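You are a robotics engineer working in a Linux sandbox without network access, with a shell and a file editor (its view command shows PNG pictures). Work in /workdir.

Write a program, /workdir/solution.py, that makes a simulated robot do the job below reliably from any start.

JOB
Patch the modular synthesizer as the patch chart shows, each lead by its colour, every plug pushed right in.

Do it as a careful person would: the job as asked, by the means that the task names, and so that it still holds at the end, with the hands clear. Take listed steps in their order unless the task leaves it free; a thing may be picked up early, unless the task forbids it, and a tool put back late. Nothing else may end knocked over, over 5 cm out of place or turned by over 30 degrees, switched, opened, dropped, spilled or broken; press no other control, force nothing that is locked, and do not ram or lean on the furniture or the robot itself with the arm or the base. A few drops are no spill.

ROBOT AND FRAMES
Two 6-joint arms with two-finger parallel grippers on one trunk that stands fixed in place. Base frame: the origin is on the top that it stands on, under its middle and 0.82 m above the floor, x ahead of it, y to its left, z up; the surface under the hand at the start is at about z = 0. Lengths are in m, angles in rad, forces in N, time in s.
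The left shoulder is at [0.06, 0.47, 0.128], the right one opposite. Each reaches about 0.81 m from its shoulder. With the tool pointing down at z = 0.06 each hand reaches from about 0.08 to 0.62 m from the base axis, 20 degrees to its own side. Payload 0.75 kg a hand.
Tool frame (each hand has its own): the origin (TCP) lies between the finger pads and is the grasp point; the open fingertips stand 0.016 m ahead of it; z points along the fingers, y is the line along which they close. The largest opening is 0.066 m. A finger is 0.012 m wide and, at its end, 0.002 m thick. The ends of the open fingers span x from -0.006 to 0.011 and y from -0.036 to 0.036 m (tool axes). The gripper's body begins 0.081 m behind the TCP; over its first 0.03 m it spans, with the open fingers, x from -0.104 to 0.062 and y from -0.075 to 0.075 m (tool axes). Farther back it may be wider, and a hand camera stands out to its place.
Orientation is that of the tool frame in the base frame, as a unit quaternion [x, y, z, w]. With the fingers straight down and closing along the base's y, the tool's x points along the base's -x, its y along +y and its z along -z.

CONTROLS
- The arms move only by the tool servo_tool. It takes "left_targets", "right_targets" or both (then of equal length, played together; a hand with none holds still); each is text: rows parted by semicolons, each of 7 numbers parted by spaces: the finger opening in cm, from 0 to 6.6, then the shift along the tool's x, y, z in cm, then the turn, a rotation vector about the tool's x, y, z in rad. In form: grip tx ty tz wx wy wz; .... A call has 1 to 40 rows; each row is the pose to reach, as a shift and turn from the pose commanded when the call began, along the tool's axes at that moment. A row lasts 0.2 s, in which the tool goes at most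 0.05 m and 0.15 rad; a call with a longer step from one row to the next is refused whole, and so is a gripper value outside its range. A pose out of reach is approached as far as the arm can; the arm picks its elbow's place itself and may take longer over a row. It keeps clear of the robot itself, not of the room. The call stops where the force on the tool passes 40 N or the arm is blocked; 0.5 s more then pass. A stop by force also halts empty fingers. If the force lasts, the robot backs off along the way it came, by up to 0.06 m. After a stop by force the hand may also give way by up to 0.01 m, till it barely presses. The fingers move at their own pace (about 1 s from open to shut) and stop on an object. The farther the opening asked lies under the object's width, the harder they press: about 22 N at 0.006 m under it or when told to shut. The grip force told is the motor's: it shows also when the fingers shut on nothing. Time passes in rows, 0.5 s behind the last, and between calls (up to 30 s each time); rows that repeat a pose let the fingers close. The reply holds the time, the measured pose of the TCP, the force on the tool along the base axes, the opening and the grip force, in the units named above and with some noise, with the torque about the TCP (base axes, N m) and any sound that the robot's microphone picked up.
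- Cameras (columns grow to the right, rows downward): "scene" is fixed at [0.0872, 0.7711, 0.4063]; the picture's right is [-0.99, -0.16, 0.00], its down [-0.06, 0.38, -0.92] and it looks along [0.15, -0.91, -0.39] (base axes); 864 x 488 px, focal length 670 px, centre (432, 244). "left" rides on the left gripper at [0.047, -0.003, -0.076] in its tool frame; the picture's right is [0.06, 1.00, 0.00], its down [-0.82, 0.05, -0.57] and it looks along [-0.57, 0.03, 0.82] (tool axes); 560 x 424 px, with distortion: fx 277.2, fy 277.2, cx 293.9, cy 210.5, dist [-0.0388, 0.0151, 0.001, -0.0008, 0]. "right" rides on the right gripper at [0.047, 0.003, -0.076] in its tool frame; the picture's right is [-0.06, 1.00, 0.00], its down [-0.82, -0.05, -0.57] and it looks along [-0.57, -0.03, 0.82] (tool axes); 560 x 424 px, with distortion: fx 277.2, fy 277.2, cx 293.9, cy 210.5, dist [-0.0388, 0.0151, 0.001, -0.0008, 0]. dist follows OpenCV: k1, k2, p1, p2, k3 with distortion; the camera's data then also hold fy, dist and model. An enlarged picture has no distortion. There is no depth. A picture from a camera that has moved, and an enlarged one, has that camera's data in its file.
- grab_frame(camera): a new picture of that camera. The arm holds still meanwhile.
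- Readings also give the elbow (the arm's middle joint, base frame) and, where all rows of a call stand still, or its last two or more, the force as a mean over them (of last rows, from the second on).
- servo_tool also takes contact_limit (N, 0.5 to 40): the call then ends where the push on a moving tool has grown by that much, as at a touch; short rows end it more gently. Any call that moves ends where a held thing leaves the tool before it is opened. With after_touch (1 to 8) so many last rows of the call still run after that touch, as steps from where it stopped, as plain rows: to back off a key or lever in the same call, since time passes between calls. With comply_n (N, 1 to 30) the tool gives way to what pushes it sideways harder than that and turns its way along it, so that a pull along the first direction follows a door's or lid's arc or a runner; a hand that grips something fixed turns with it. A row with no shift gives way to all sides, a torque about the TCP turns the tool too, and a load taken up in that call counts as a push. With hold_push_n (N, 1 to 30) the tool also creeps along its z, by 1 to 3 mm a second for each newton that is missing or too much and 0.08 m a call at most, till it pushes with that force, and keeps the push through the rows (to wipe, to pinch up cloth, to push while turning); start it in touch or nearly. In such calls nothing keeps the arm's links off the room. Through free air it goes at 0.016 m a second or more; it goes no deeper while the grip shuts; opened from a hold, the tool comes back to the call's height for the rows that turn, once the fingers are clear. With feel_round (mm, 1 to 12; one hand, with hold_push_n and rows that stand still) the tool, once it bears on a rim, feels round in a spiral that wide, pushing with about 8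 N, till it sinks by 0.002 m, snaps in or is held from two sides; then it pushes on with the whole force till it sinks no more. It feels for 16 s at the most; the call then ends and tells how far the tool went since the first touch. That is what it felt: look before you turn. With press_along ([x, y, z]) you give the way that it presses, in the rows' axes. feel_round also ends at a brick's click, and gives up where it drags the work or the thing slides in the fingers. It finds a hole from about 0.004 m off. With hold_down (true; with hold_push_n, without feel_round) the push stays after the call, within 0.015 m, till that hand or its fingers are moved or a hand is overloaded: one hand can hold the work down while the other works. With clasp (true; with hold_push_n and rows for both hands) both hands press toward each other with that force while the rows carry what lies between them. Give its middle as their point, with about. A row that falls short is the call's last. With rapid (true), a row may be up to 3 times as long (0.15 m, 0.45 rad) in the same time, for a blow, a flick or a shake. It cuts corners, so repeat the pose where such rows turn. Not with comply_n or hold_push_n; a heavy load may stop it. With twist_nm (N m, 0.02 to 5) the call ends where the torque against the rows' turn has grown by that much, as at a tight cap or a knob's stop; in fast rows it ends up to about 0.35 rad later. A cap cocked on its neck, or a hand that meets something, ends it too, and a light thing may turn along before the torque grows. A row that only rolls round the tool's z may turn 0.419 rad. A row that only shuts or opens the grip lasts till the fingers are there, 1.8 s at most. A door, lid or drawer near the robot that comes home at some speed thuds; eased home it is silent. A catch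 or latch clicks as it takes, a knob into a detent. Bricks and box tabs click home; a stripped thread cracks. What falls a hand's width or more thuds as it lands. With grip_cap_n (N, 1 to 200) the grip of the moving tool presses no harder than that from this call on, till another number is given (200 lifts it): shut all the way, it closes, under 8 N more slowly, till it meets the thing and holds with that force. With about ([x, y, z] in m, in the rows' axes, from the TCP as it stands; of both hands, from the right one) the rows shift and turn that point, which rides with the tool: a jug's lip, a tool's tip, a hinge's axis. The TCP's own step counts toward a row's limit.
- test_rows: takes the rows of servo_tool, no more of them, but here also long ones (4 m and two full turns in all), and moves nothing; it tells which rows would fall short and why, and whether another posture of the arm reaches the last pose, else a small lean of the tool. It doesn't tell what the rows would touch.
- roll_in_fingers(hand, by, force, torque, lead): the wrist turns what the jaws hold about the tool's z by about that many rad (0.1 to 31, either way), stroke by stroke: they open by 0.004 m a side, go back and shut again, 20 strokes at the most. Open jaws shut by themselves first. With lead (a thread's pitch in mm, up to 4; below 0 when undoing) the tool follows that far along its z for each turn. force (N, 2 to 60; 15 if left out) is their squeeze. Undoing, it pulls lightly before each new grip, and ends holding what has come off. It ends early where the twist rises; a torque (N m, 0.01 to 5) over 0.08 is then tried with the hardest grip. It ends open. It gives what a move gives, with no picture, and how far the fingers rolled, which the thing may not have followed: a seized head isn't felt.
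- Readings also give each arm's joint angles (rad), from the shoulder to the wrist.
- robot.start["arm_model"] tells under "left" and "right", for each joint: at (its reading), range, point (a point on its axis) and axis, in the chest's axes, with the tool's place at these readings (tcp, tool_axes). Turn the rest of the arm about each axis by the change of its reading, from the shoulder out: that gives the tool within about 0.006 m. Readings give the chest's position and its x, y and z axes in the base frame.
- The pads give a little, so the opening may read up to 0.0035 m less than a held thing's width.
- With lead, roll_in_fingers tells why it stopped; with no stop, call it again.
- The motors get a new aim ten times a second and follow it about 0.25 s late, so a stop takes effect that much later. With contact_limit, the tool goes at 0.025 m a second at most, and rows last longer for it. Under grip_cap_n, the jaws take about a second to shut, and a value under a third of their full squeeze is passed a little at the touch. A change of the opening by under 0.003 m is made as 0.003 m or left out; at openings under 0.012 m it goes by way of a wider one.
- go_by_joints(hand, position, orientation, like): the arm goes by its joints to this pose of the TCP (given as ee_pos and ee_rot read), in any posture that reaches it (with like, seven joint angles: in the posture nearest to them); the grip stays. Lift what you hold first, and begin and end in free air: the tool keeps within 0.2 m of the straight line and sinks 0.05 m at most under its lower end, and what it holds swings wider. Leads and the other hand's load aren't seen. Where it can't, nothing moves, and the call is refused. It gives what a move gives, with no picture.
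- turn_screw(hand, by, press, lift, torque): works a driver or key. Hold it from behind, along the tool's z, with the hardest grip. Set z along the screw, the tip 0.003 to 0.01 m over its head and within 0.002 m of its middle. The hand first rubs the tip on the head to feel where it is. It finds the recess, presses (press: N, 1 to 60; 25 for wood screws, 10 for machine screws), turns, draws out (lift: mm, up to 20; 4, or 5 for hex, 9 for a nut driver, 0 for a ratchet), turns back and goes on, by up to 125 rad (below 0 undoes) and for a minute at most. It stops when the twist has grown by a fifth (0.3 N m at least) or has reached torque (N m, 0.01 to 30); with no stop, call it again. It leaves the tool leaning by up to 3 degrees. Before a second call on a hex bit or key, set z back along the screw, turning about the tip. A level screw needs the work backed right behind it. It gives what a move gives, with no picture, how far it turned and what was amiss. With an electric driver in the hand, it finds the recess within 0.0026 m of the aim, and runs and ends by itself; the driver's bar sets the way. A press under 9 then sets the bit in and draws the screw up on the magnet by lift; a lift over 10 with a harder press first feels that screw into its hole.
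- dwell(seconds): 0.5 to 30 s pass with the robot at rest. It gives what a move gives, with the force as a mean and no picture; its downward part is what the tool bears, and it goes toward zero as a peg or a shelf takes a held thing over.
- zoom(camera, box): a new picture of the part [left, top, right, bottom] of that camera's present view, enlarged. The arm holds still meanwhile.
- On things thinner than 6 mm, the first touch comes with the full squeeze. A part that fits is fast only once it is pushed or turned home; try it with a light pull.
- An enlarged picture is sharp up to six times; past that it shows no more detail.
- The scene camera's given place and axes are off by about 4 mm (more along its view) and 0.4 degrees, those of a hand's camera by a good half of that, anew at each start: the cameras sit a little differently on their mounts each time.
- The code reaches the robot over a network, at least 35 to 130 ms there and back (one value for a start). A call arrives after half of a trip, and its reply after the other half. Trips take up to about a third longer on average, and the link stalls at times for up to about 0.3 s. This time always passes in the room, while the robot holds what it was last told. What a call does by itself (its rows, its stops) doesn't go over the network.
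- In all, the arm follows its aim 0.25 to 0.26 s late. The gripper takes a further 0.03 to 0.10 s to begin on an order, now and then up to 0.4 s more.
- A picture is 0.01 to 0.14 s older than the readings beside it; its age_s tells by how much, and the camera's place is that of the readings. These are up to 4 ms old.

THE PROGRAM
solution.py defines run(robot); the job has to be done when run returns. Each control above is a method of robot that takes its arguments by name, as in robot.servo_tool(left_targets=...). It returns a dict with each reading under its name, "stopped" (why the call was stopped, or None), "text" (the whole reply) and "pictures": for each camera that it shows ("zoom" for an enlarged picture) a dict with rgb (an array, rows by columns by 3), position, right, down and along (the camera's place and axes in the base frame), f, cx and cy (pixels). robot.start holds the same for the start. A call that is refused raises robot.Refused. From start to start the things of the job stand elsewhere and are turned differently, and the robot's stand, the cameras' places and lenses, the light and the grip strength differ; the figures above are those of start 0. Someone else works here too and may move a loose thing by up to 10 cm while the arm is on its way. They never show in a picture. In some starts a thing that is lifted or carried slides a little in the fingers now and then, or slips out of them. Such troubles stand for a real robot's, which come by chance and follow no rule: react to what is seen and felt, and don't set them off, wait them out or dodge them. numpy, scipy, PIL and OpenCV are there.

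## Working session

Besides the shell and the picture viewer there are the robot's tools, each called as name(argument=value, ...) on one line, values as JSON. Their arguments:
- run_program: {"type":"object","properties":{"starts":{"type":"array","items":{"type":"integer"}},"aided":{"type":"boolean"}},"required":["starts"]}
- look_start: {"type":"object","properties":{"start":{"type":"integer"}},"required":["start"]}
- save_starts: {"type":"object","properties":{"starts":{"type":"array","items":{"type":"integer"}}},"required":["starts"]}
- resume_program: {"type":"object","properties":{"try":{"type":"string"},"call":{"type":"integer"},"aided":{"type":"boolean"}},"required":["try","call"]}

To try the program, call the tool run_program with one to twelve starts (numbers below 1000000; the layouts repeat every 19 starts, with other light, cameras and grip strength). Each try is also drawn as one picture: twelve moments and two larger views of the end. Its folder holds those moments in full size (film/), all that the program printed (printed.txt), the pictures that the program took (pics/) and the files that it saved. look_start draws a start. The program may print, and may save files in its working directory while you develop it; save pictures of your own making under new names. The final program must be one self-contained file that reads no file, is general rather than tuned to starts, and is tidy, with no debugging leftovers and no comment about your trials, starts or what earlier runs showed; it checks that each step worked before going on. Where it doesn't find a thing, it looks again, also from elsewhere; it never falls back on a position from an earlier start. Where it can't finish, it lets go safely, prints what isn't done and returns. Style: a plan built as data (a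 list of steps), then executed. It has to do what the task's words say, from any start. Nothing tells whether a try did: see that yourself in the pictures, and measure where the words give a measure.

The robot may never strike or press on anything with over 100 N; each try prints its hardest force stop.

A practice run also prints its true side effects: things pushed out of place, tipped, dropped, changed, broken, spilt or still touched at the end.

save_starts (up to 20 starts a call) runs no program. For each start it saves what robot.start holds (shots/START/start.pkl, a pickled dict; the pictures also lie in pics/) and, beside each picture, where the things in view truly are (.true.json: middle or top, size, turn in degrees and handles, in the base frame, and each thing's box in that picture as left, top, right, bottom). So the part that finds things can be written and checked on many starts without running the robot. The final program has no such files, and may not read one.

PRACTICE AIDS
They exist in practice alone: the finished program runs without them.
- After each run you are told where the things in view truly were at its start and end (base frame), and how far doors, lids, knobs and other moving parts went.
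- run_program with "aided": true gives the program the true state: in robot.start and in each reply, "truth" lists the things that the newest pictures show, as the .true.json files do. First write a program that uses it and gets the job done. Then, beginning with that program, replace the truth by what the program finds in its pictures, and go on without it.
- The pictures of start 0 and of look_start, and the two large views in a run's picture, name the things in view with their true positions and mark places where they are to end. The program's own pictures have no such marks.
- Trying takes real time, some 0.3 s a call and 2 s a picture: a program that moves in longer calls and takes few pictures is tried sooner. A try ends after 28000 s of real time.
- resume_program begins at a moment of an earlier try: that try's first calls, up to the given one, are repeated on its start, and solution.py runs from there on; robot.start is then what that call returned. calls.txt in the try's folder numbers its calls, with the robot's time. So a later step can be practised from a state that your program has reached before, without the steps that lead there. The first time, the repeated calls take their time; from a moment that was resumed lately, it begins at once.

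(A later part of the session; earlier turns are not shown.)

View /workdir/tmp/m.png

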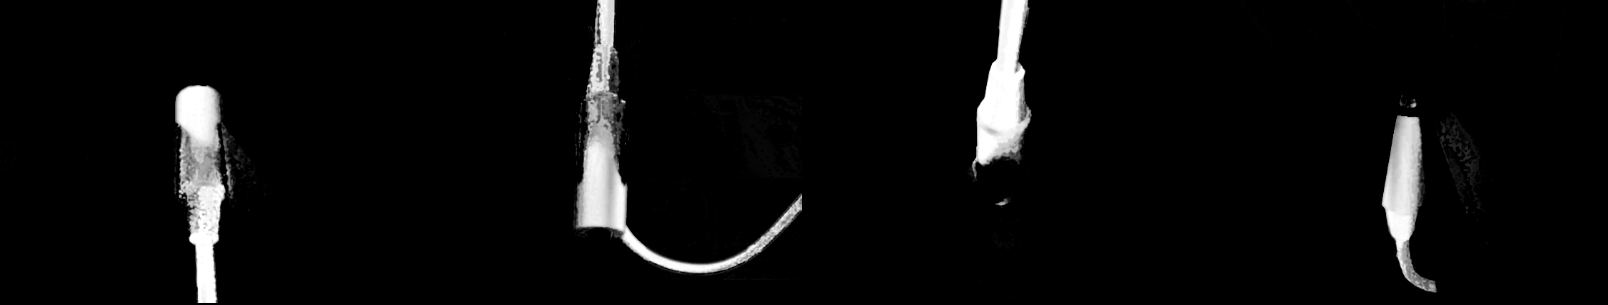

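```bash
cd /workdir; ls; wc -l src/*.py dev/*; cat src/a_base.py
```

```text
dev
pics
runs
shots
solution.py
src
start0
tmp
   409 src/a_base.py
   276 src/b_panel.py
    60 src/c_solids.py
   173 src/d_plug.py
    62 src/e_chart.py
   295 src/f_room.py
   520 src/g_job.py
    21 dev/an1.py
   107 dev/an2.py
    17 dev/an3.py
    38 dev/an4.py
    26 dev/an5.py
     3 dev/build.sh
    24 dev/calib.py
    20 dev/e1.py
    17 dev/e10.py
    45 dev/e11.py
    11 dev/e12.py
    25 dev/e2.py
    19 dev/e3.py
    23 dev/e4.py
    29 dev/e5.py
    30 dev/e6.py
    25 dev/e7.py
    32 dev/e8.py
    47 dev/e9.py
    25 dev/kin.py
    43 dev/lib.py
    43 dev/lib0.py
    20 dev/lib1.py
    45 dev/mech.py
    15 dev/mont.py
    21 dev/pre.py
     7 dev/showfit.py
    12 dev/sv.py
    12 dev/t1.py
    90 dev/wrap.py
  2687 total
"""Patch a modular synthesizer as its patch chart shows.

The panel's jacks serve as the target on which both arms and their cameras are calibrated.
Each plug is picked up where it lies and passed between the hands until one holds it upright.
That hand sets it over its jack and pushes it home while the other hand's camera watches.
"""
import copy
import functools
import itertools

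import cv2
import numpy as np
from scipy import ndimage
from scipy.spatial import ConvexHull
from scipy.spatial.transform import Rotation

HANDS = ("left", "right")
X, Y, UP = np.eye(3)

# The synthesizer, in its own frame: origin in the middle of the panel, x towards the knobs.
PANEL_Z = 0.054
MAT_Z = 0.008
HALF_CASE = np.array([0.075, 0.154])
JACKS = {(c, r): np.array([0.0145 - 0.034 * r, 0.12 - 0.048 * c, 0.0])
         for c in range(6) for r in range(3)}
GRID = np.array(list(JACKS.values()))
KNOBS = np.array([[0.061, 0.12 - 0.048 * c, 0.006] for c in range(6)])
RING_RADIUS = 0.0056


class Trouble(Exception):
    """A step did not work out."""


def say(*words):
    print(*words, flush=True)


# ---------------------------------------------------------------- geometry
# Most of these work on single vectors and rotations as well as on stacks of them.

def unit(v):
    v = np.asarray(v, float)
    return v / (np.linalg.norm(v, axis=-1, keepdims=True) + 1e-12)


def norm(v):
    return np.linalg.norm(v, axis=-1)


def dot(u, v):
    return np.sum(u * v, axis=-1)


def apply(rot, v):
    return (rot @ np.asarray(v)[..., None])[..., 0]


def undo(rot):
    return np.swapaxes(rot, -1, -2)


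def turn(vector):
    return cv2.Rodrigues(np.asarray(vector, float))[0]


def turn_of(matrix):
    return Rotation.from_matrix(matrix).as_rotvec()


def spin(axis, angle):
    x, y, z = axis
    cross, angle = np.array([[0, -z, y], [z, 0, -x], [-y, x, 0]]), np.asarray(angle)[..., None, None]
    return np.eye(3) + np.sin(angle) * cross + (1 - np.cos(angle)) * (cross @ cross)


def wrap(angle):
    return (angle + np.pi) % (2 * np.pi) - np.pi


def angle_about(axis, u, v):
    return np.arctan2(np.cross(u, v) @ axis, dot(u, v) - (u @ axis) * (v @ axis))


def tool_axes(heading, pitch=0.0, roll=0.0):
    """Fingers down with the tool's x along `heading`, then pitched about y and rolled about x."""
    return spin(UP, heading) @ np.diag([1.0, -1.0, -1.0]) @ spin(Y, pitch) @ spin(X, roll)


def beyond(value, limit):
    return np.maximum(value - limit, 0.0)


def gauss_newton(residuals, x, steps, rounds):
    """Least squares with a numerical Jacobian; returns the solution and its information matrix."""
    x = np.array(x, float)
    for _ in range(rounds):
        e = residuals(x)
        jac = np.array([(residuals(x + d) - e) / h for d, h in zip(np.diag(steps), steps)]).T
        info = jac.T @ jac
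        x -= np.linalg.solve(info, jac.T @ e)
    return x, info


class View:
    """A picture with the place and the axes (right, down, along) of its camera."""
    slack = 0.0015

    def __init__(self, picture, place=None, axes=None):
        told = np.array([picture[k] for k in ("right", "down", "along")], float).T
        self.told_place = np.array(picture["position"], float)
        self.told_axes = Rotation.from_matrix(told).as_matrix()
        self.place = self.told_place if place is None else place
        self.axes = self.told_axes if axes is None else axes
        self.rgb = np.asarray(picture["rgb"])
        self.size = np.array(self.rgb.shape[1::-1])
        self.focal = np.array([picture["f"], picture.get("fy", picture["f"])], float)
        self.centre = np.array([picture["cx"], picture["cy"]], float) - 0.5
        self.dist = np.array(picture.get("dist", np.zeros(5)), float)

    def project(self, points, place=None, axes=None):
        d = (points - (self.place if place is None else place)) @ (self.axes if axes is None else axes)
        x, y = np.moveaxis(d[..., :2] / np.maximum(d[..., 2:], 1e-4), -1, 0)
        k1, k2, p1, p2, k3 = self.dist
        r = np.minimum(x * x + y * y, 3.0)
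        g = 1 + r * (k1 + r * (k2 + r * k3))
        bent = [x * g + 2 * p1 * x * y + p2 * (r + 2 * np.minimum(x * x, 3.0)),
                y * g + 2 * p2 * x * y + p1 * (r + 2 * np.minimum(y * y, 3.0))]
        return np.stack(bent, -1) * self.focal + self.centre

    def rays(self, pixels):
        flat = ((np.asarray(pixels, float) - self.centre) / self.focal).reshape(-1, 1, 2)
        flat = cv2.undistortPoints(flat, np.eye(3), self.dist)[:, 0]
        return unit(np.c_[flat, np.ones(len(flat))] @ self.axes.T)

    def on_level(self, pixels, z):
        rays = self.rays(pixels)
        return self.place + rays * ((z - self.place[2]) / np.minimum(rays[:, 2:], -1e-3))

    def shows(self, pixels, margin=0):
        return np.all((pixels >= margin) & (pixels <= self.size - 1 - margin), axis=-1)

    def sample(self, image, points):
        """The image's values where an (m, n, 3) array of points falls; zero outside."""
        pixels = np.clip(self.project(points), -1e4, 1e4).astype(np.float32)
        return cv2.remap(image, pixels[..., 0], pixels[..., 1], cv2.INTER_LINEAR)

    def grey(self):
        return self.rgb.astype(np.float32).mean(2)


def level_map(centre, axes, half, step):
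    """Points of a level raster about `centre`; rows run along the first axis."""
    a, b = (np.arange(-round(h / step), round(h / step) + 1) * step for h in half)
    return centre + a[:, None, None] * axes[:, 0] + b[None, :, None] * axes[:, 1]


# ---------------------------------------------------------------- the arms

class Chain:
    """One arm's kinematics, and the errors between its readings and the truth.

    The errors are six joint offsets, the shift and tilt of the arm's foot, and the shift and
    turn of the camera on its mount.
    """
    SPREAD = np.array([0.05] * 6 + [0.005] * 3 + [0.01] * 2 + [0.002] * 3 + [0.003] * 3)
    WAIST_AT_TRUNK = 1.335

    def __init__(self, start, hand):
        model = start["arm_model"][hand]
        chest, origin = np.array(start["chest axes"], float).T, np.array(start["chest position"])
        moving = [i for i, axis in enumerate(model["axis"]) if norm(axis) > 0.5]
        self.moving = moving
        self.at = np.array(model["at"])[moving]
        self.low, self.high = np.array(model["range"])[moving].T
        self.points = np.array(model["point"])[moving] @ chest.T + origin
        self.axes = unit(np.array(model["axis"])[moving] @ chest.T)
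        self.tcp = chest @ model["tcp"] + origin
        self.tool = Rotation.from_matrix(chest @ np.array(model["tool_axes"]).T).as_matrix()
        self.shoulder = self.points[1]
        self.errors = np.zeros(len(self.SPREAD))

    def links(self, q):
        """The TCP, the tool's axes and the joints' places as the readings would give them."""
        rot, shift, joints = np.eye(3), np.zeros(np.shape(q)[:-1] + (3,)), []
        for axis, point, angle in zip(self.axes, self.points, (q - self.at).T):
            joints.append(rot @ point + shift)
            rot = rot @ spin(axis, angle)
            shift = joints[-1] - rot @ point
        return rot @ self.tcp + shift, rot @ self.tool, joints

    def read_pose(self, q):
        return self.links(q)[:2]

    def read_joints(self, p, rot):
        """The joint angles (elbow up, wrist bent forward) for a pose; NaN if out of reach."""
        a, (_, shoulder, elbow, _, wrist, _) = self.axes, self.points
        change = rot @ self.tool.T
        goal = p + change @ (wrist - self.tcp) - shoulder
        upper, fore = elbow - shoulder, wrist - elbow
        bend = (dot(goal, goal) - upper @ upper - fore @ fore) / (2 * norm(upper) * norm(fore))
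        now = angle_about(a[2], upper, fore)
        t2 = np.sign(now) * np.arccos(np.where(np.abs(bend) <= 1, bend, np.nan)) - now
        t0 = angle_about(a[0], wrist - shoulder, goal)
        t1 = angle_about(a[1], upper + spin(a[2], t2) @ fore, apply(spin(a[0], -t0), goal))
        rest = undo(spin(a[0], t0) @ spin(a[1], t1) @ spin(a[2], t2)) @ change
        last = rest @ a[5]
        t4 = np.arccos(np.clip(last @ a[3], -1, 1)) - self.at[4]
        t3 = angle_about(a[3], spin(a[4], t4) @ a[5], last)
        rest = undo(spin(a[3], t3) @ spin(a[4], t4)) @ rest
        t5 = angle_about(a[5], a[4], rest @ a[4])
        return wrap(self.at + np.stack([t0, t1, t2, t3, t4, t5], -1))

    def true_pose(self, q, errors=None):
        e = self.errors if errors is None else errors
        p, rot = self.read_pose(q + e[:6])
        tilt = turn([e[9], e[10], 0.0])
        return self.shoulder + (p - self.shoulder) @ tilt.T + e[6:9], tilt @ rot

    def true_joints(self, p, rot):
        """The readings at which the tool truly has this pose; NaN if out of reach."""
        e = self.errors
        tilt = turn([e[9], e[10], 0.0])
        return wrap(self.read_joints(self.shoulder + (p - e[6:9] - self.shoulder) @ tilt, tilt.T @ rot) - e[:6])

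    def true_camera(self, q, place, axes, errors=None):
        """Where a hand camera truly is whose place and axes are told so at the readings q."""
        e = self.errors if errors is None else errors
        (p0, r0), (p, rot) = self.read_pose(q), self.true_pose(q, e)
        return p + rot @ (r0.T @ (place - p0) + e[11:14]), rot @ turn(e[14:17]) @ r0.T @ axes

    def jacobian(self, q, point):
        """How a point of the tool frame moves with each joint."""
        p, rot = self.true_pose(q + 1e-5 * np.eye(7, 6))
        places = p + rot @ point
        return (places[:6] - places[6]).T / 1e-5

    def forearm(self, q):
        """Points along the forearm and the wrist."""
        p, _, joints = self.links(q)
        elbow, wrist = joints[2], joints[4]
        return np.stack([elbow + s * (wrist - elbow) for s in (0.2, 0.4, 0.6, 0.8, 1)] + [0.8 * wrist + 0.2 * p], -2)

    def room(self, q):
        """How far the arm is from its stops, a stretched elbow, a straight wrist and the trunk."""
        limits = [(q - self.low).min(-1), (self.high - q).min(-1), q[..., 2] - 0.2, q[..., 4] - 0.2,
                  4 * (self.WAIST_AT_TRUNK - q[..., 0])]
        return np.nan_to_num(np.min(limits, 0), nan=-1.0)


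class Hand:
    """Moves one arm in true coordinates.

    Friction makes every joint stop short of its command.  The command therefore leads the goal
    by a sag and half a dead band for each joint, which are learnt from move to move.
    """
    HALF_BAND = np.array([0.002, 0.019, 0.007, 0.004, 0.005, 0.003])

    def __init__(self, link, name):
        self.link, self.name = link, name
        self.chain = Chain(link.state, name)
        self.grip = min(link.state[name + "_width"], 0.066)
        self.command = self.read_pose()
        self.lead = np.c_[np.zeros(6), self.HALF_BAND]
        self.doubt = np.array([np.diag([h, h / 3]) ** 2 for h in self.HALF_BAND])
        self.way = np.zeros(6)
        self.white, self.other, self.hold, self.parked = np.ones(3), None, None, None
        self.lens = View(link.state["pictures"][name])
        p, rot = self.read_pose()
        self.mount = rot.T @ (self.lens.told_place - p), rot.T @ self.lens.told_axes

    def read(self, what):
        return self.link.state[f"{self.name}_{what}"]

    def read_pose(self):
        return np.array(self.read("ee_pos")), Rotation.from_quat(self.read("ee_rot")).as_matrix()

    def joints(self):
        told = np.array(self.read("joint angles"))[self.chain.moving]
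        fine = self.chain.read_joints(*self.read_pose())
        return fine if np.abs(fine - told).max() < 0.02 else told

    def pose(self):
        return self.chain.true_pose(self.joints())

    def opening(self):
        return round(self.read("width"), 3)

    def camera_at(self, p, rot):
        e = self.chain.errors
        return p + rot @ (self.mount[0] + e[11:14]), rot @ turn(e[14:17]) @ self.mount[1]

    def servo(self, poses):
        """Send poses, given like the readings, as the rows of one call."""
        p0, r0 = self.command
        rows = [np.r_[100 * self.grip, 100 * r0.T @ (p - p0), turn_of(r0.T @ rot)] for p, rot in poses]
        text = "; ".join(" ".join(f"{x:.5f}" for x in row) for row in rows)
        reply = self.link.call("servo_tool", **{self.name + "_targets": text})
        self.command = poses[-1]
        stopped = reply["stopped"] or ("out of reach" if "out of reach" in reply["text"] else None)
        if stopped:
            self.take_up_command()
            raise Trouble(f"the {self.name} hand was stopped: {stopped}")

    def take_up_command(self):
        """Give the present pose as an absolute command, so that the command is known again."""
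        self.command, self.way = self.read_pose(), np.zeros(6)
        p, rot = self.chain.read_pose(self.joints() + self.lead[:, 0])
        try:
            self.link.call("go_by_joints", hand=self.name, position=list(p), like=self.read("joint angles"),
                           orientation=list(Rotation.from_matrix(rot).as_quat()))
            self.command = p, rot
        except Trouble:
            self.doubt[:, 0, 0] += (2 * self.HALF_BAND) ** 2

        self.grip = opening
        self.servo([self.command] * 2)

    def follow(self, path, pace=0.03):
        """Follow a path of joint readings."""
        before = self.joints()
        poses, q = [self.command], before
        for goal in path:
            self.way = np.where(np.abs(goal - q) > 0.0007, np.sign(goal - q), self.way)
            q = np.where(np.abs(goal - q) > 0.0007, goal, q)
            aim = goal + self.lead[:, 0] + self.lead[:, 1] * self.way
            (p0, r0), (p, rot) = poses[-1], self.chain.read_pose(aim)
            swing = turn_of(r0.T @ rot)
            count = int(max(norm(p - p0) / pace, norm(swing) / 0.14)) + 1
            poses += [(p0 + (p - p0) * i / count, r0 @ turn(swing * i / count)) for i in range(1, count + 1)]
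        poses = poses[1:] + poses[-1:]
        for i in range(0, len(poses), 21):
            self.servo(poses[i:i + 21])
        self.learn(path[-1] - self.joints(), np.abs(path[-1] - before).max())

    def rest(self):
        """Put the command in the middle of the dead bands, so that the arm doesn't creep."""
        self.way = np.zeros(6)
        self.servo([self.chain.read_pose(self.joints() + self.lead[:, 0])])

    def learn(self, short, travel):
        for j, h in enumerate(self.HALF_BAND):
            self.doubt[j] += np.diag([0.0007 ** 2 + min(travel, 1.0) * (h / 2) ** 2, min(travel, 1.0) * (h / 6) ** 2])
            seen = np.array([1.0, self.way[j]])
            gain = self.doubt[j] @ seen / (seen @ self.doubt[j] @ seen + 0.0015 ** 2)
            self.lead[j] += gain * np.clip(short[j], -3 * h - 0.01, 3 * h + 0.01)
            self.lead[j, 1] = np.clip(self.lead[j, 1], 0.3 * h, 1.6 * h)
            self.doubt[j] -= np.outer(gain, seen @ self.doubt[j])

    def move(self, p, rot, pace=0.03):
        """Go a short way in a straight line."""
        p0, r0 = self.pose()
        swing = turn_of(r0.T @ rot)
        shares = np.linspace(0, 1, int(max(norm(p - p0) / (0.9 * pace), norm(swing) / 0.11)) + 2)[1:]
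        path = self.chain.true_joints(p0 + shares[:, None] * (p - p0), r0 @ spin(unit(swing), shares * norm(swing)))
        if self.chain.room(path).min() < min(0.0, self.chain.room(self.joints())) - 0.02:
            raise Trouble(f"the {self.name} hand can't reach {np.round(p, 3)}")
        self.follow(path, pace)

    def settle(self, p, rot, within, point=np.zeros(3), tries=5):
        """Correct the pose until `point` (tool frame) is that near its goal; returns what is left."""
        for i in range(tries + 1):
            now, axes = self.pose()
            miss = now + axes @ point - p - rot @ point
            if i == tries or np.all(np.abs(miss) <= within):
                return miss
            self.move(p, rot)

    def look(self, point=None, width=None):
        """A picture of the hand's camera: whole, or enlarged to `width` metres about `point`."""
        if point is None:
            view = View(self.link.call("grab_frame", camera=self.name)["pictures"][self.name])
        else:
            place, axes = self.camera_at(*self.pose())
            size = self.lens.size
            half = np.clip(width / norm(point - place) * self.lens.focal[0] / size[0], 0.17, 1.0) * size / 2
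            middle = np.clip(self.lens.project(point, place, axes), half, size - half)
            box = [int(round(x)) for x in np.r_[middle - half, middle + half]]
            view = View(self.link.call("zoom", camera=self.name, box=box)["pictures"]["zoom"])
        view.hand, view.joints, view.opening, view.white = self, self.joints(), self.read("width"), self.white
        view.place, view.axes = self.chain.true_camera(view.joints, view.told_place, view.told_axes)
        view.tool_axes = view.axes @ self.camera_at(np.zeros(3), np.eye(3))[1].T
        view.tcp = view.place - self.camera_at(np.zeros(3), view.tool_axes)[0]
        view.hands = [((view.tcp, view.tool_axes), self.opening()), (self.other.pose(), self.other.opening())]
        return view

    def imagine(self, q, opening, other):
        """The view from a posture, without a picture; `other` is the other hand's posture and opening."""
        view, pose = copy.copy(self.lens), self.chain.true_pose(q)
        view.place, view.axes = self.camera_at(*pose)
        view.hands = [(pose, opening), (self.other.chain.true_pose(other[0]), other[1])]
        return view


class Link:
    """Calls the robot and keeps its latest readings."""

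    def __init__(self, robot):
        self.robot, self.state = robot, robot.start

    def call(self, control, **arguments):
        try:
            reply = getattr(self.robot, control)(**arguments)
        except self.robot.Refused as refusal:
            raise Trouble(f"{control} was refused: {refusal}") from refusal
        if "left_ee_pos" in reply:
            self.state = reply
        return reply
```

```bash
cd /workdir; cat src/b_panel.py src/c_solids.py
```

```text
# ---------------------------------------------------------------- the panel

def finger_outlines(view, tcp, axes, opening, place=None, camera_axes=None):
    """The convex outlines, in pixels, of a hand's two fingers."""
    shape = np.array([[0.008, 0, 0.017], [-0.007, 0, 0.017], [0.008, 0.003, 0.017], [0.021, 0.0, -0.05],
                      [-0.02, 0, -0.06], [0.021, 0.036, -0.036], [0.02, 0.04, -0.06], [-0.02, 0.04, -0.06]])
    return [cv2.convexHull(view.project(tcp + ((shape + [0, opening / 2, 0]) * [1, side, 1]) @ axes.T,
                                        place, camera_axes).astype(np.float32)) for side in (1, -1)]


def behind_fingers(outlines, pixels, margin=0.0):
    return np.array([any(cv2.pointPolygonTest(o, (float(u), float(v)), True) > -margin for o in outlines)
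                     for u, v in pixels])


def find_grid(points, is_basis):
    """Number points that form a grid of six columns and three rows: {(column, row): index}.

    `is_basis` tells whether two steps may be those to the next column and the next row.  The
    points found must span the whole grid, so that their numbering is beyond doubt.
    """
    best = {}
    for i, seed in enumerate(points):
        if i in best.values():
            continue
        near = np.argsort(norm(points - seed))[1:9]
        for j, k in itertools.permutations(near, 2):
            if not is_basis(points[j] - seed, points[k] - seed):
                continue
            found = grow_grid(points, {(0, 0): i, (1, 0): j, (0, 1): k})
            for c0, r0 in itertools.product(range(-5, 1), range(-2, 1)):
                window = {(c - c0, r - r0): n for (c, r), n in found.items() if (c - c0, r - r0) in JACKS}
                rows = np.bincount([r for _, r in window], minlength=3)
                if len(window) > len(best) and rows.min() >= 2 and len({c for c, _ in window}) == 6:
                    best = window
    return best


def grow_grid(points, found):
    while True:
        nodes, places = np.array(list(found), float), points[list(found.values())]
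        mapping = None
        if len(found) >= 8 and np.sum(np.unique(nodes[:, 1], return_counts=True)[1] >= 3) >= 2:
            mapping = cv2.findHomography(nodes, places)[0]
        if mapping is None:
            mapping = np.vstack([np.linalg.lstsq(np.c_[nodes, np.ones(len(nodes))], places, rcond=None)[0].T, [0, 0, 1]])
        count = len(found)
        for node in {(c + a, r + b) for c, r in found for a in (-1, 0, 1) for b in (-1, 0, 1)} - set(found):
            here, below = cv2.perspectiveTransform(np.array([[node, (node[0], node[1] + 1)]], float), mapping)[0]
            n = int(np.argmin(norm(points - here)))
            if norm(points[n] - here) < 0.14 * norm(below - here) and n not in found.values():
                found[node] = n
        if len(found) == count or len(found) > 30:
            return found


def ring_middles(view, raster, step):
    """The points of a level raster at which the picture shows a jack's grey ring."""
    grey = cv2.GaussianBlur(view.sample(view.grey(), raster), (0, 0), 0.0005 / step)

    def shifted(radius, angle):
        shift = np.c_[np.eye(2), radius / step * np.array([np.cos(angle), np.sin(angle)])]
        return cv2.warpAffine(grey, shift, grey.shape[::-1])

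    contrasts = []
    for angle in np.arange(16) * np.pi / 8:
        outside = shifted(1.27 * RING_RADIUS, angle)
        contrasts.append((outside - shifted(0.73 * RING_RADIUS, angle)) / (outside + 20))
    score = np.sort(contrasts, 0)[:3].mean(0)
    return raster[(score == ndimage.maximum_filter(score, int(0.012 / step))) & (score > 0.08)]


def measure_ring(view, grey, middle, reach=0.0018):
    """The pixel of the middle of the ring that lies near `middle`; None if no ring is seen there."""
    angles = np.arange(32) * np.pi / 16
    ways = np.c_[np.cos(angles), np.sin(angles), np.zeros(32)]
    basis = np.c_[ways[:, :2], np.ones(32)]
    for reach in (reach, 0.0016, 0.0014):
        radii = RING_RADIUS + np.linspace(-reach, reach, 37)
        profile = view.sample(grey, middle + radii[None, :, None] * ways[:, None])
        rise = np.maximum(np.gradient(ndimage.gaussian_filter1d(profile, 2, axis=1), axis=1), 0) ** 2
        edge = (rise * radii).sum(1) / (rise.sum(1) + 1e-9)
        ratio = profile[:, -5:].mean(1) / (profile[:, :5].mean(1) + 1)
        plausible = (ratio > 1.1) & (ratio < 2.6)
        if plausible.sum() < 14:
            return None
        fit, weight = np.array([0, 0, RING_RADIUS]), plausible.astype(float)
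        for scale in (0.0006, 0.0003, 0.00015, 0.00015):
            fit = np.linalg.lstsq(basis * weight[:, None], edge * weight, rcond=None)[0]
            weight = plausible / (1 + ((edge - basis @ fit) / scale) ** 2)
        middle = middle + [fit[0], fit[1], 0.0]
    if (weight > 0.4).sum() < 16 or abs(fit[2] - RING_RADIUS) > 0.0005:
        return None
    return view.project(middle)


def resect(view, points, pixels, spread):
    """Set a view's camera so that it shows `points` at `pixels`; returns the misses in pixels."""
    place, axes = view.place, view.axes
    spread, x, weight = np.repeat(spread, 3), np.zeros(6), np.ones(len(points))

    def misses(x):
        return view.project(points, place + x[:3], turn(x[3:]) @ axes) - pixels

    for scale in (3.0, 1.0, 0.4, 0.4):
        x, info = gauss_newton(lambda x: np.r_[(misses(x) * weight[:, None]).ravel() / 0.1, x / spread],
                               x, np.full(6, 1e-6), 2)
        weight = 1 / np.sqrt(1 + (norm(misses(x)) / (scale * view.focal[0] / 280)) ** 2)
    view.place, view.axes = place + x[:3], turn(x[3:]) @ axes
    view.info = info - np.diag(spread ** -2.0)
    return norm(misses(x))


class Panel:
    """Where the synthesizer stands."""

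    def __init__(self, x, y, yaw):
        self.stand = np.array([x, y, yaw])
        self.centre, self.axes = np.array([x, y, PANEL_Z]), turn([0, 0, yaw])

    def world(self, local):
        return self.centre + local @ self.axes.T

    def local(self, points):
        return (points - self.centre) @ self.axes

    def jack(self, key):
        return self.world(JACKS[key])

    def rings(self, view, reach=0.0018):
        """The jacks whose rings a view shows about where they should be, with their pixels."""
        grey = view.grey()
        seen = {key: measure_ring(view, grey, self.jack(key), reach) for key in JACKS
                if view.shows(view.project(self.jack(key)), 3)}
        return {key: pixel for key, pixel in seen.items() if pixel is not None}

    def fix_view(self, view, rings, spread):
        return resect(view, np.array([self.jack(k) for k in rings]), np.array(list(rings.values())), spread)


def panel_through(keys, places):
    """The panel that has these jacks at these places."""
    local = np.array([JACKS[key] for key in keys])
    a, b = local - local.mean(0), places - places.mean(0)
    yaw = np.arctan2(np.cross(a, b)[:, 2].sum(), (a * b).sum())
    return Panel(*(places.mean(0) - spin(UP, yaw) @ local.mean(0))[:2], yaw)


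def spot_panel(view):
    """Search a view for the grid of jacks: the panel as this view places it, and the rings' pixels."""
    step = 0.0009
    middle = view.on_level(view.size * [0.5, 0.3], PANEL_Z)[0]
    places = ring_middles(view, level_map(middle, np.eye(3), (0.22, 0.32), step), step)

    def is_basis(a, b):
        return (0.037 < norm(a) < 0.061 and 0.58 < norm(b) / norm(a) < 0.85 and unit(a)[1] < -0.7
                and unit(b)[0] < -0.7 and abs(unit(a) @ unit(b)) < 0.3)

    found = find_grid(places[:, :2], is_basis) if len(places) >= 9 else {}
    if len(found) < 9:
        return None, {}
    places = places[list(found.values())]
    return panel_through(found, places), dict(zip(found, view.project(places)))


def guess_panel(view, panel):
    """About where a calibrated view shows the white face of the panel, which may have been moved."""
    step = 0.002
    local = level_map(np.zeros(3), np.eye(3), HALF_CASE + 0.01, step)
    pattern = np.where(np.all(np.abs(local[..., :2]) < HALF_CASE - [0, 0.01], axis=-1), 1.0, -2.0)
    shade = (view.rgb / view.white).min(2)
    whiteness = np.clip(5 * (shade / np.percentile(shade, 97) - 0.6), -1, 1).astype(np.float32)
    for outline_ in finger_outlines(view, view.tcp, view.tool_axes, view.opening):
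        cv2.fillConvexPoly(whiteness, outline_.astype(np.int32), 0.0)
    guesses = []
    for yaw in panel.stand[2] + np.radians(np.arange(-24, 25, 2)):
        raster = level_map(panel.centre, spin(UP, yaw), HALF_CASE + 0.13, step)
        match = cv2.matchTemplate(view.sample(whiteness, raster), pattern.astype(np.float32), cv2.TM_CCORR)
        _, score, _, (j, i) = cv2.minMaxLoc(match)
        guesses.append((score, Panel(*raster[i + pattern.shape[0] // 2, j + pattern.shape[1] // 2, :2], yaw)))
    return max(guesses, key=lambda guess: guess[0])[1]


def refine_panel(view, guess):
    """The panel by the rings that a calibrated view shows near a guess; None if there are too few."""
    seen = ring_middles(view, level_map(guess.centre, guess.axes, HALF_CASE + 0.02, 0.0009), 0.0009)
    pairs, best = [(key, place) for key in JACKS for place in seen if norm(place - guess.jack(key)) < 0.011], {}
    for pair in itertools.combinations(pairs, 2):
        trial = panel_through([key for key, _ in pair], np.array([place for _, place in pair]))
        best = max(best, {key: place for key, place in pairs if norm(place - trial.jack(key)) < 0.0015}, key=len)
    rings = panel_through(best, np.array(list(best.values()))).rings(view) if len(best) >= 2 else {}
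    return panel_through(rings, view.on_level(list(rings.values()), PANEL_Z)) if len(rings) >= 3 else None


def sharpen(view, panel, rings):
    """Set a view's camera by the rings it shows; tells whether they fit well."""
    for _ in range(2):
        panel.fix_view(view, rings, (0.1, 0.3))
        rings = panel.rings(view)
        if len(rings) < 9:
            return False
    return np.median(panel.fix_view(view, rings, (0.1, 0.3))) < 0.25


class Calibration:
    """Fits the errors of both arms and the panel's place to all sightings of the panel."""
    NOISE = np.array([0.0003] * 3 + [0.0008] * 3)

    def __init__(self, hands):
        self.hands, self.sightings, self.panel = hands, [], None
        self.whites = {name: [] for name in hands}

    def add(self, view):
        panel, rings = spot_panel(view)
        if panel is None or not sharpen(view, self.panel or panel, rings):
            return False
        self.panel = self.panel or panel
        beside = view.sample(view.rgb.astype(np.float32), self.panel.world(GRID[:, None] + 0.013 * np.array([Y, -Y])))
        self.whites[view.hand.name].append(np.median(beside.reshape(-1, 3), 0))
        view.hand.white = np.median(self.whites[view.hand.name], 0)
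        to_panel = np.kron(np.eye(2), self.panel.axes)
        doubt = np.linalg.inv(to_panel.T @ view.info @ to_panel) + np.diag(self.NOISE ** 2)
        self.sightings.append((view, self.panel.local(view.place), self.panel.axes.T @ view.axes,
                               np.linalg.cholesky(np.linalg.inv(doubt)).T))
        self.solve()
        return True

    def misses(self, x, sightings):
        panel, errors = Panel(*x[-3:]), dict(zip(HANDS, np.split(x[:-3], 2)))
        out = []
        for view, place, axes, weight in sightings:
            p, rot = view.hand.chain.true_camera(view.joints, view.told_place, view.told_axes, errors[view.hand.name])
            out.append(weight @ np.r_[panel.local(p) - place, turn_of(panel.axes.T @ rot @ axes.T)])
        return np.array(out)

    def solve(self):
        x = np.concatenate([self.hands[h].chain.errors for h in HANDS] + [self.panel.stand])
        spread = np.tile(Chain.SPREAD, 2)
        x, _ = gauss_newton(lambda x: np.r_[self.misses(x, self.sightings).ravel(), x[:-3] / spread],
                            x, np.full(len(x), 1e-5), 2)
        for name, errors in zip(HANDS, np.split(x[:-3], 2)):
            self.hands[name].chain.errors = errors
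        self.panel = Panel(*x[-3:])
        self.worst = norm(self.misses(x, self.sightings))

    def viewpoints(self, hand, count):
        """Varied poses from which a hand sees the whole grid, each telling the most that is new."""
        rng, n, options = np.random.default_rng(0), 2500, []
        side = np.sign(hand.chain.shoulder[1])
        rot = tool_axes(np.pi + side * rng.uniform(-1.3, 1.9, n), rng.uniform(-0.7, 0.7, n), rng.uniform(-0.6, 0.6, n))
        aim = self.panel.world(GRID.mean(0) + rng.uniform(-0.03, 0.03, (n, 3)) * [1, 1, 0])
        p = aim - rot @ unit([-0.2, 0, 1]) * rng.uniform(0.19, 0.36, (n, 1)) - rot @ hand.mount[0]
        q = hand.chain.true_joints(p, rot)
        fit = ((hand.chain.room(q) > 0.15) & (np.abs(q[:, 3]) < 1.7) & (p[:, 2] > 0.16) & (p[:, 0] > 0.14)
               & (p[:, 0] < self.panel.centre[0] + 0.07) & (norm(p[:, :2]) > 0.21))
        for i in np.flatnonzero(fit):
            camera = hand.camera_at(p[i], rot[i])
            pixels = hand.lens.project(self.panel.world(GRID), *camera)
            hidden = behind_fingers(finger_outlines(hand.lens, p[i], rot[i], 0.066, *camera), pixels, 8)
            if np.sum(hand.lens.shows(pixels, 15) & ~hidden) >= 17 and len(options) < 80:
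                options.append((q[i], self.sensitivity(hand, q[i])))
        info, chosen = np.diag(Chain.SPREAD ** -2.0), []
        while options and len(chosen) < count:
            gains = [np.linalg.slogdet(info + jac.T @ jac)[1] for _, jac in options]
            q, jac = options.pop(int(np.argmax(gains)))
            info += jac.T @ jac
            chosen.append(q)
        return sorted(chosen, key=lambda q: q[5])

    def sensitivity(self, hand, q):
        p, rot = hand.chain.read_pose(q)
        told = p + rot @ hand.mount[0], rot @ hand.mount[1]
        moved = [hand.chain.true_camera(q, *told, 1e-4 * d) for d in np.eye(len(Chain.SPREAD))]
        return np.array([np.r_[a - told[0], turn_of(b @ told[1].T)] / self.NOISE for a, b in moved]).T / 1e-4


# ---------------------------------------------------------------- keeping clear

def box(x, y, z):
    return np.array(list(itertools.product(x, y, z)))


class Body:
    """A few convex parts, each given by its corners."""

    def __init__(self, parts, fine=0.012):
        planes = [np.unique(ConvexHull(corners).equations.round(7), axis=0) for corners in parts]
        self.planes, self.firsts = np.vstack(planes), np.cumsum([0] + [len(p) for p in planes[:-1]])
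        self.points = np.vstack([np.linspace(a, b, int(norm(a - b) / fine) + 2)
                                 for corners, faces in zip(parts, planes)
                                 for a, b in itertools.combinations(corners, 2)
                                 if np.sum(np.abs(np.c_[[a, b], [1, 1]] @ faces.T).max(0) < 1e-6) >= 2])

    def heights(self, points):
        return points @ self.planes[:, :3].T + self.planes[:, 3]

    def distance(self, points):
        """At least how far each point lies outside."""
        return np.maximum.reduceat(self.heights(points), self.firsts, axis=-1).min(-1)

    def blocks(self, starts, ends):
        """Whether each line from a start to an end passes through a part."""
        a, b = self.heights(starts), self.heights(ends)
        share = a / np.where(a == b, 1e-12, a - b)
        enter = np.maximum.reduceat(np.where(a > 0, np.where(b > 0, 2.0, share), 0.0), self.firsts, axis=-1)
        leave = np.minimum.reduceat(np.where(b > 0, share, 1.0), self.firsts, axis=-1)
        return np.any(enter < leave, axis=-1)

    def gap(self, pose, other, other_pose=(np.zeros(3), np.eye(3))):
        return np.minimum(other.distance(into(other_pose, out_of(pose, self.points))).min(-1),
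                          self.distance(into(pose, out_of(other_pose, other.points))).min(-1))


def out_of(pose, points):
    """Points given in the frame of a pose (or of each of a stack of poses), in the base frame."""
    return pose[0][..., None, :] + points @ undo(pose[1])


def into(pose, points):
    return (points - pose[0][..., None, :]) @ pose[1]


def finger_parts(opening, side):
    tip = np.vstack([box((-0.0015, 0.009), (0, 0.002), (0.016,)), box((-0.024, 0.02), (0.005, 0.024), (-0.03,))])
    root = box((-0.03, 0.031), (0.005, 0.029), (-0.074, -0.03))
    return [(part + [0, opening / 2, 0]) * [1, side, 1] for part in (tip, root)]


@functools.lru_cache(None)
def gripper(opening):
    """A hand in its tool frame: fingers, rail, the two camera housings and the wrist."""
    return Body(finger_parts(opening, 1) + finger_parts(opening, -1) + [
        box((-0.028, 0.024), (-0.076, 0.076), (-0.1, -0.074)), box((0.02, 0.063), (-0.014, 0.014), (-0.096, -0.072)),
        box((-0.118, -0.03), (-0.023, 0.023), (-0.14, -0.094)), box((-0.04, 0.04), (-0.04, 0.04), (-0.23, -0.1))])
```

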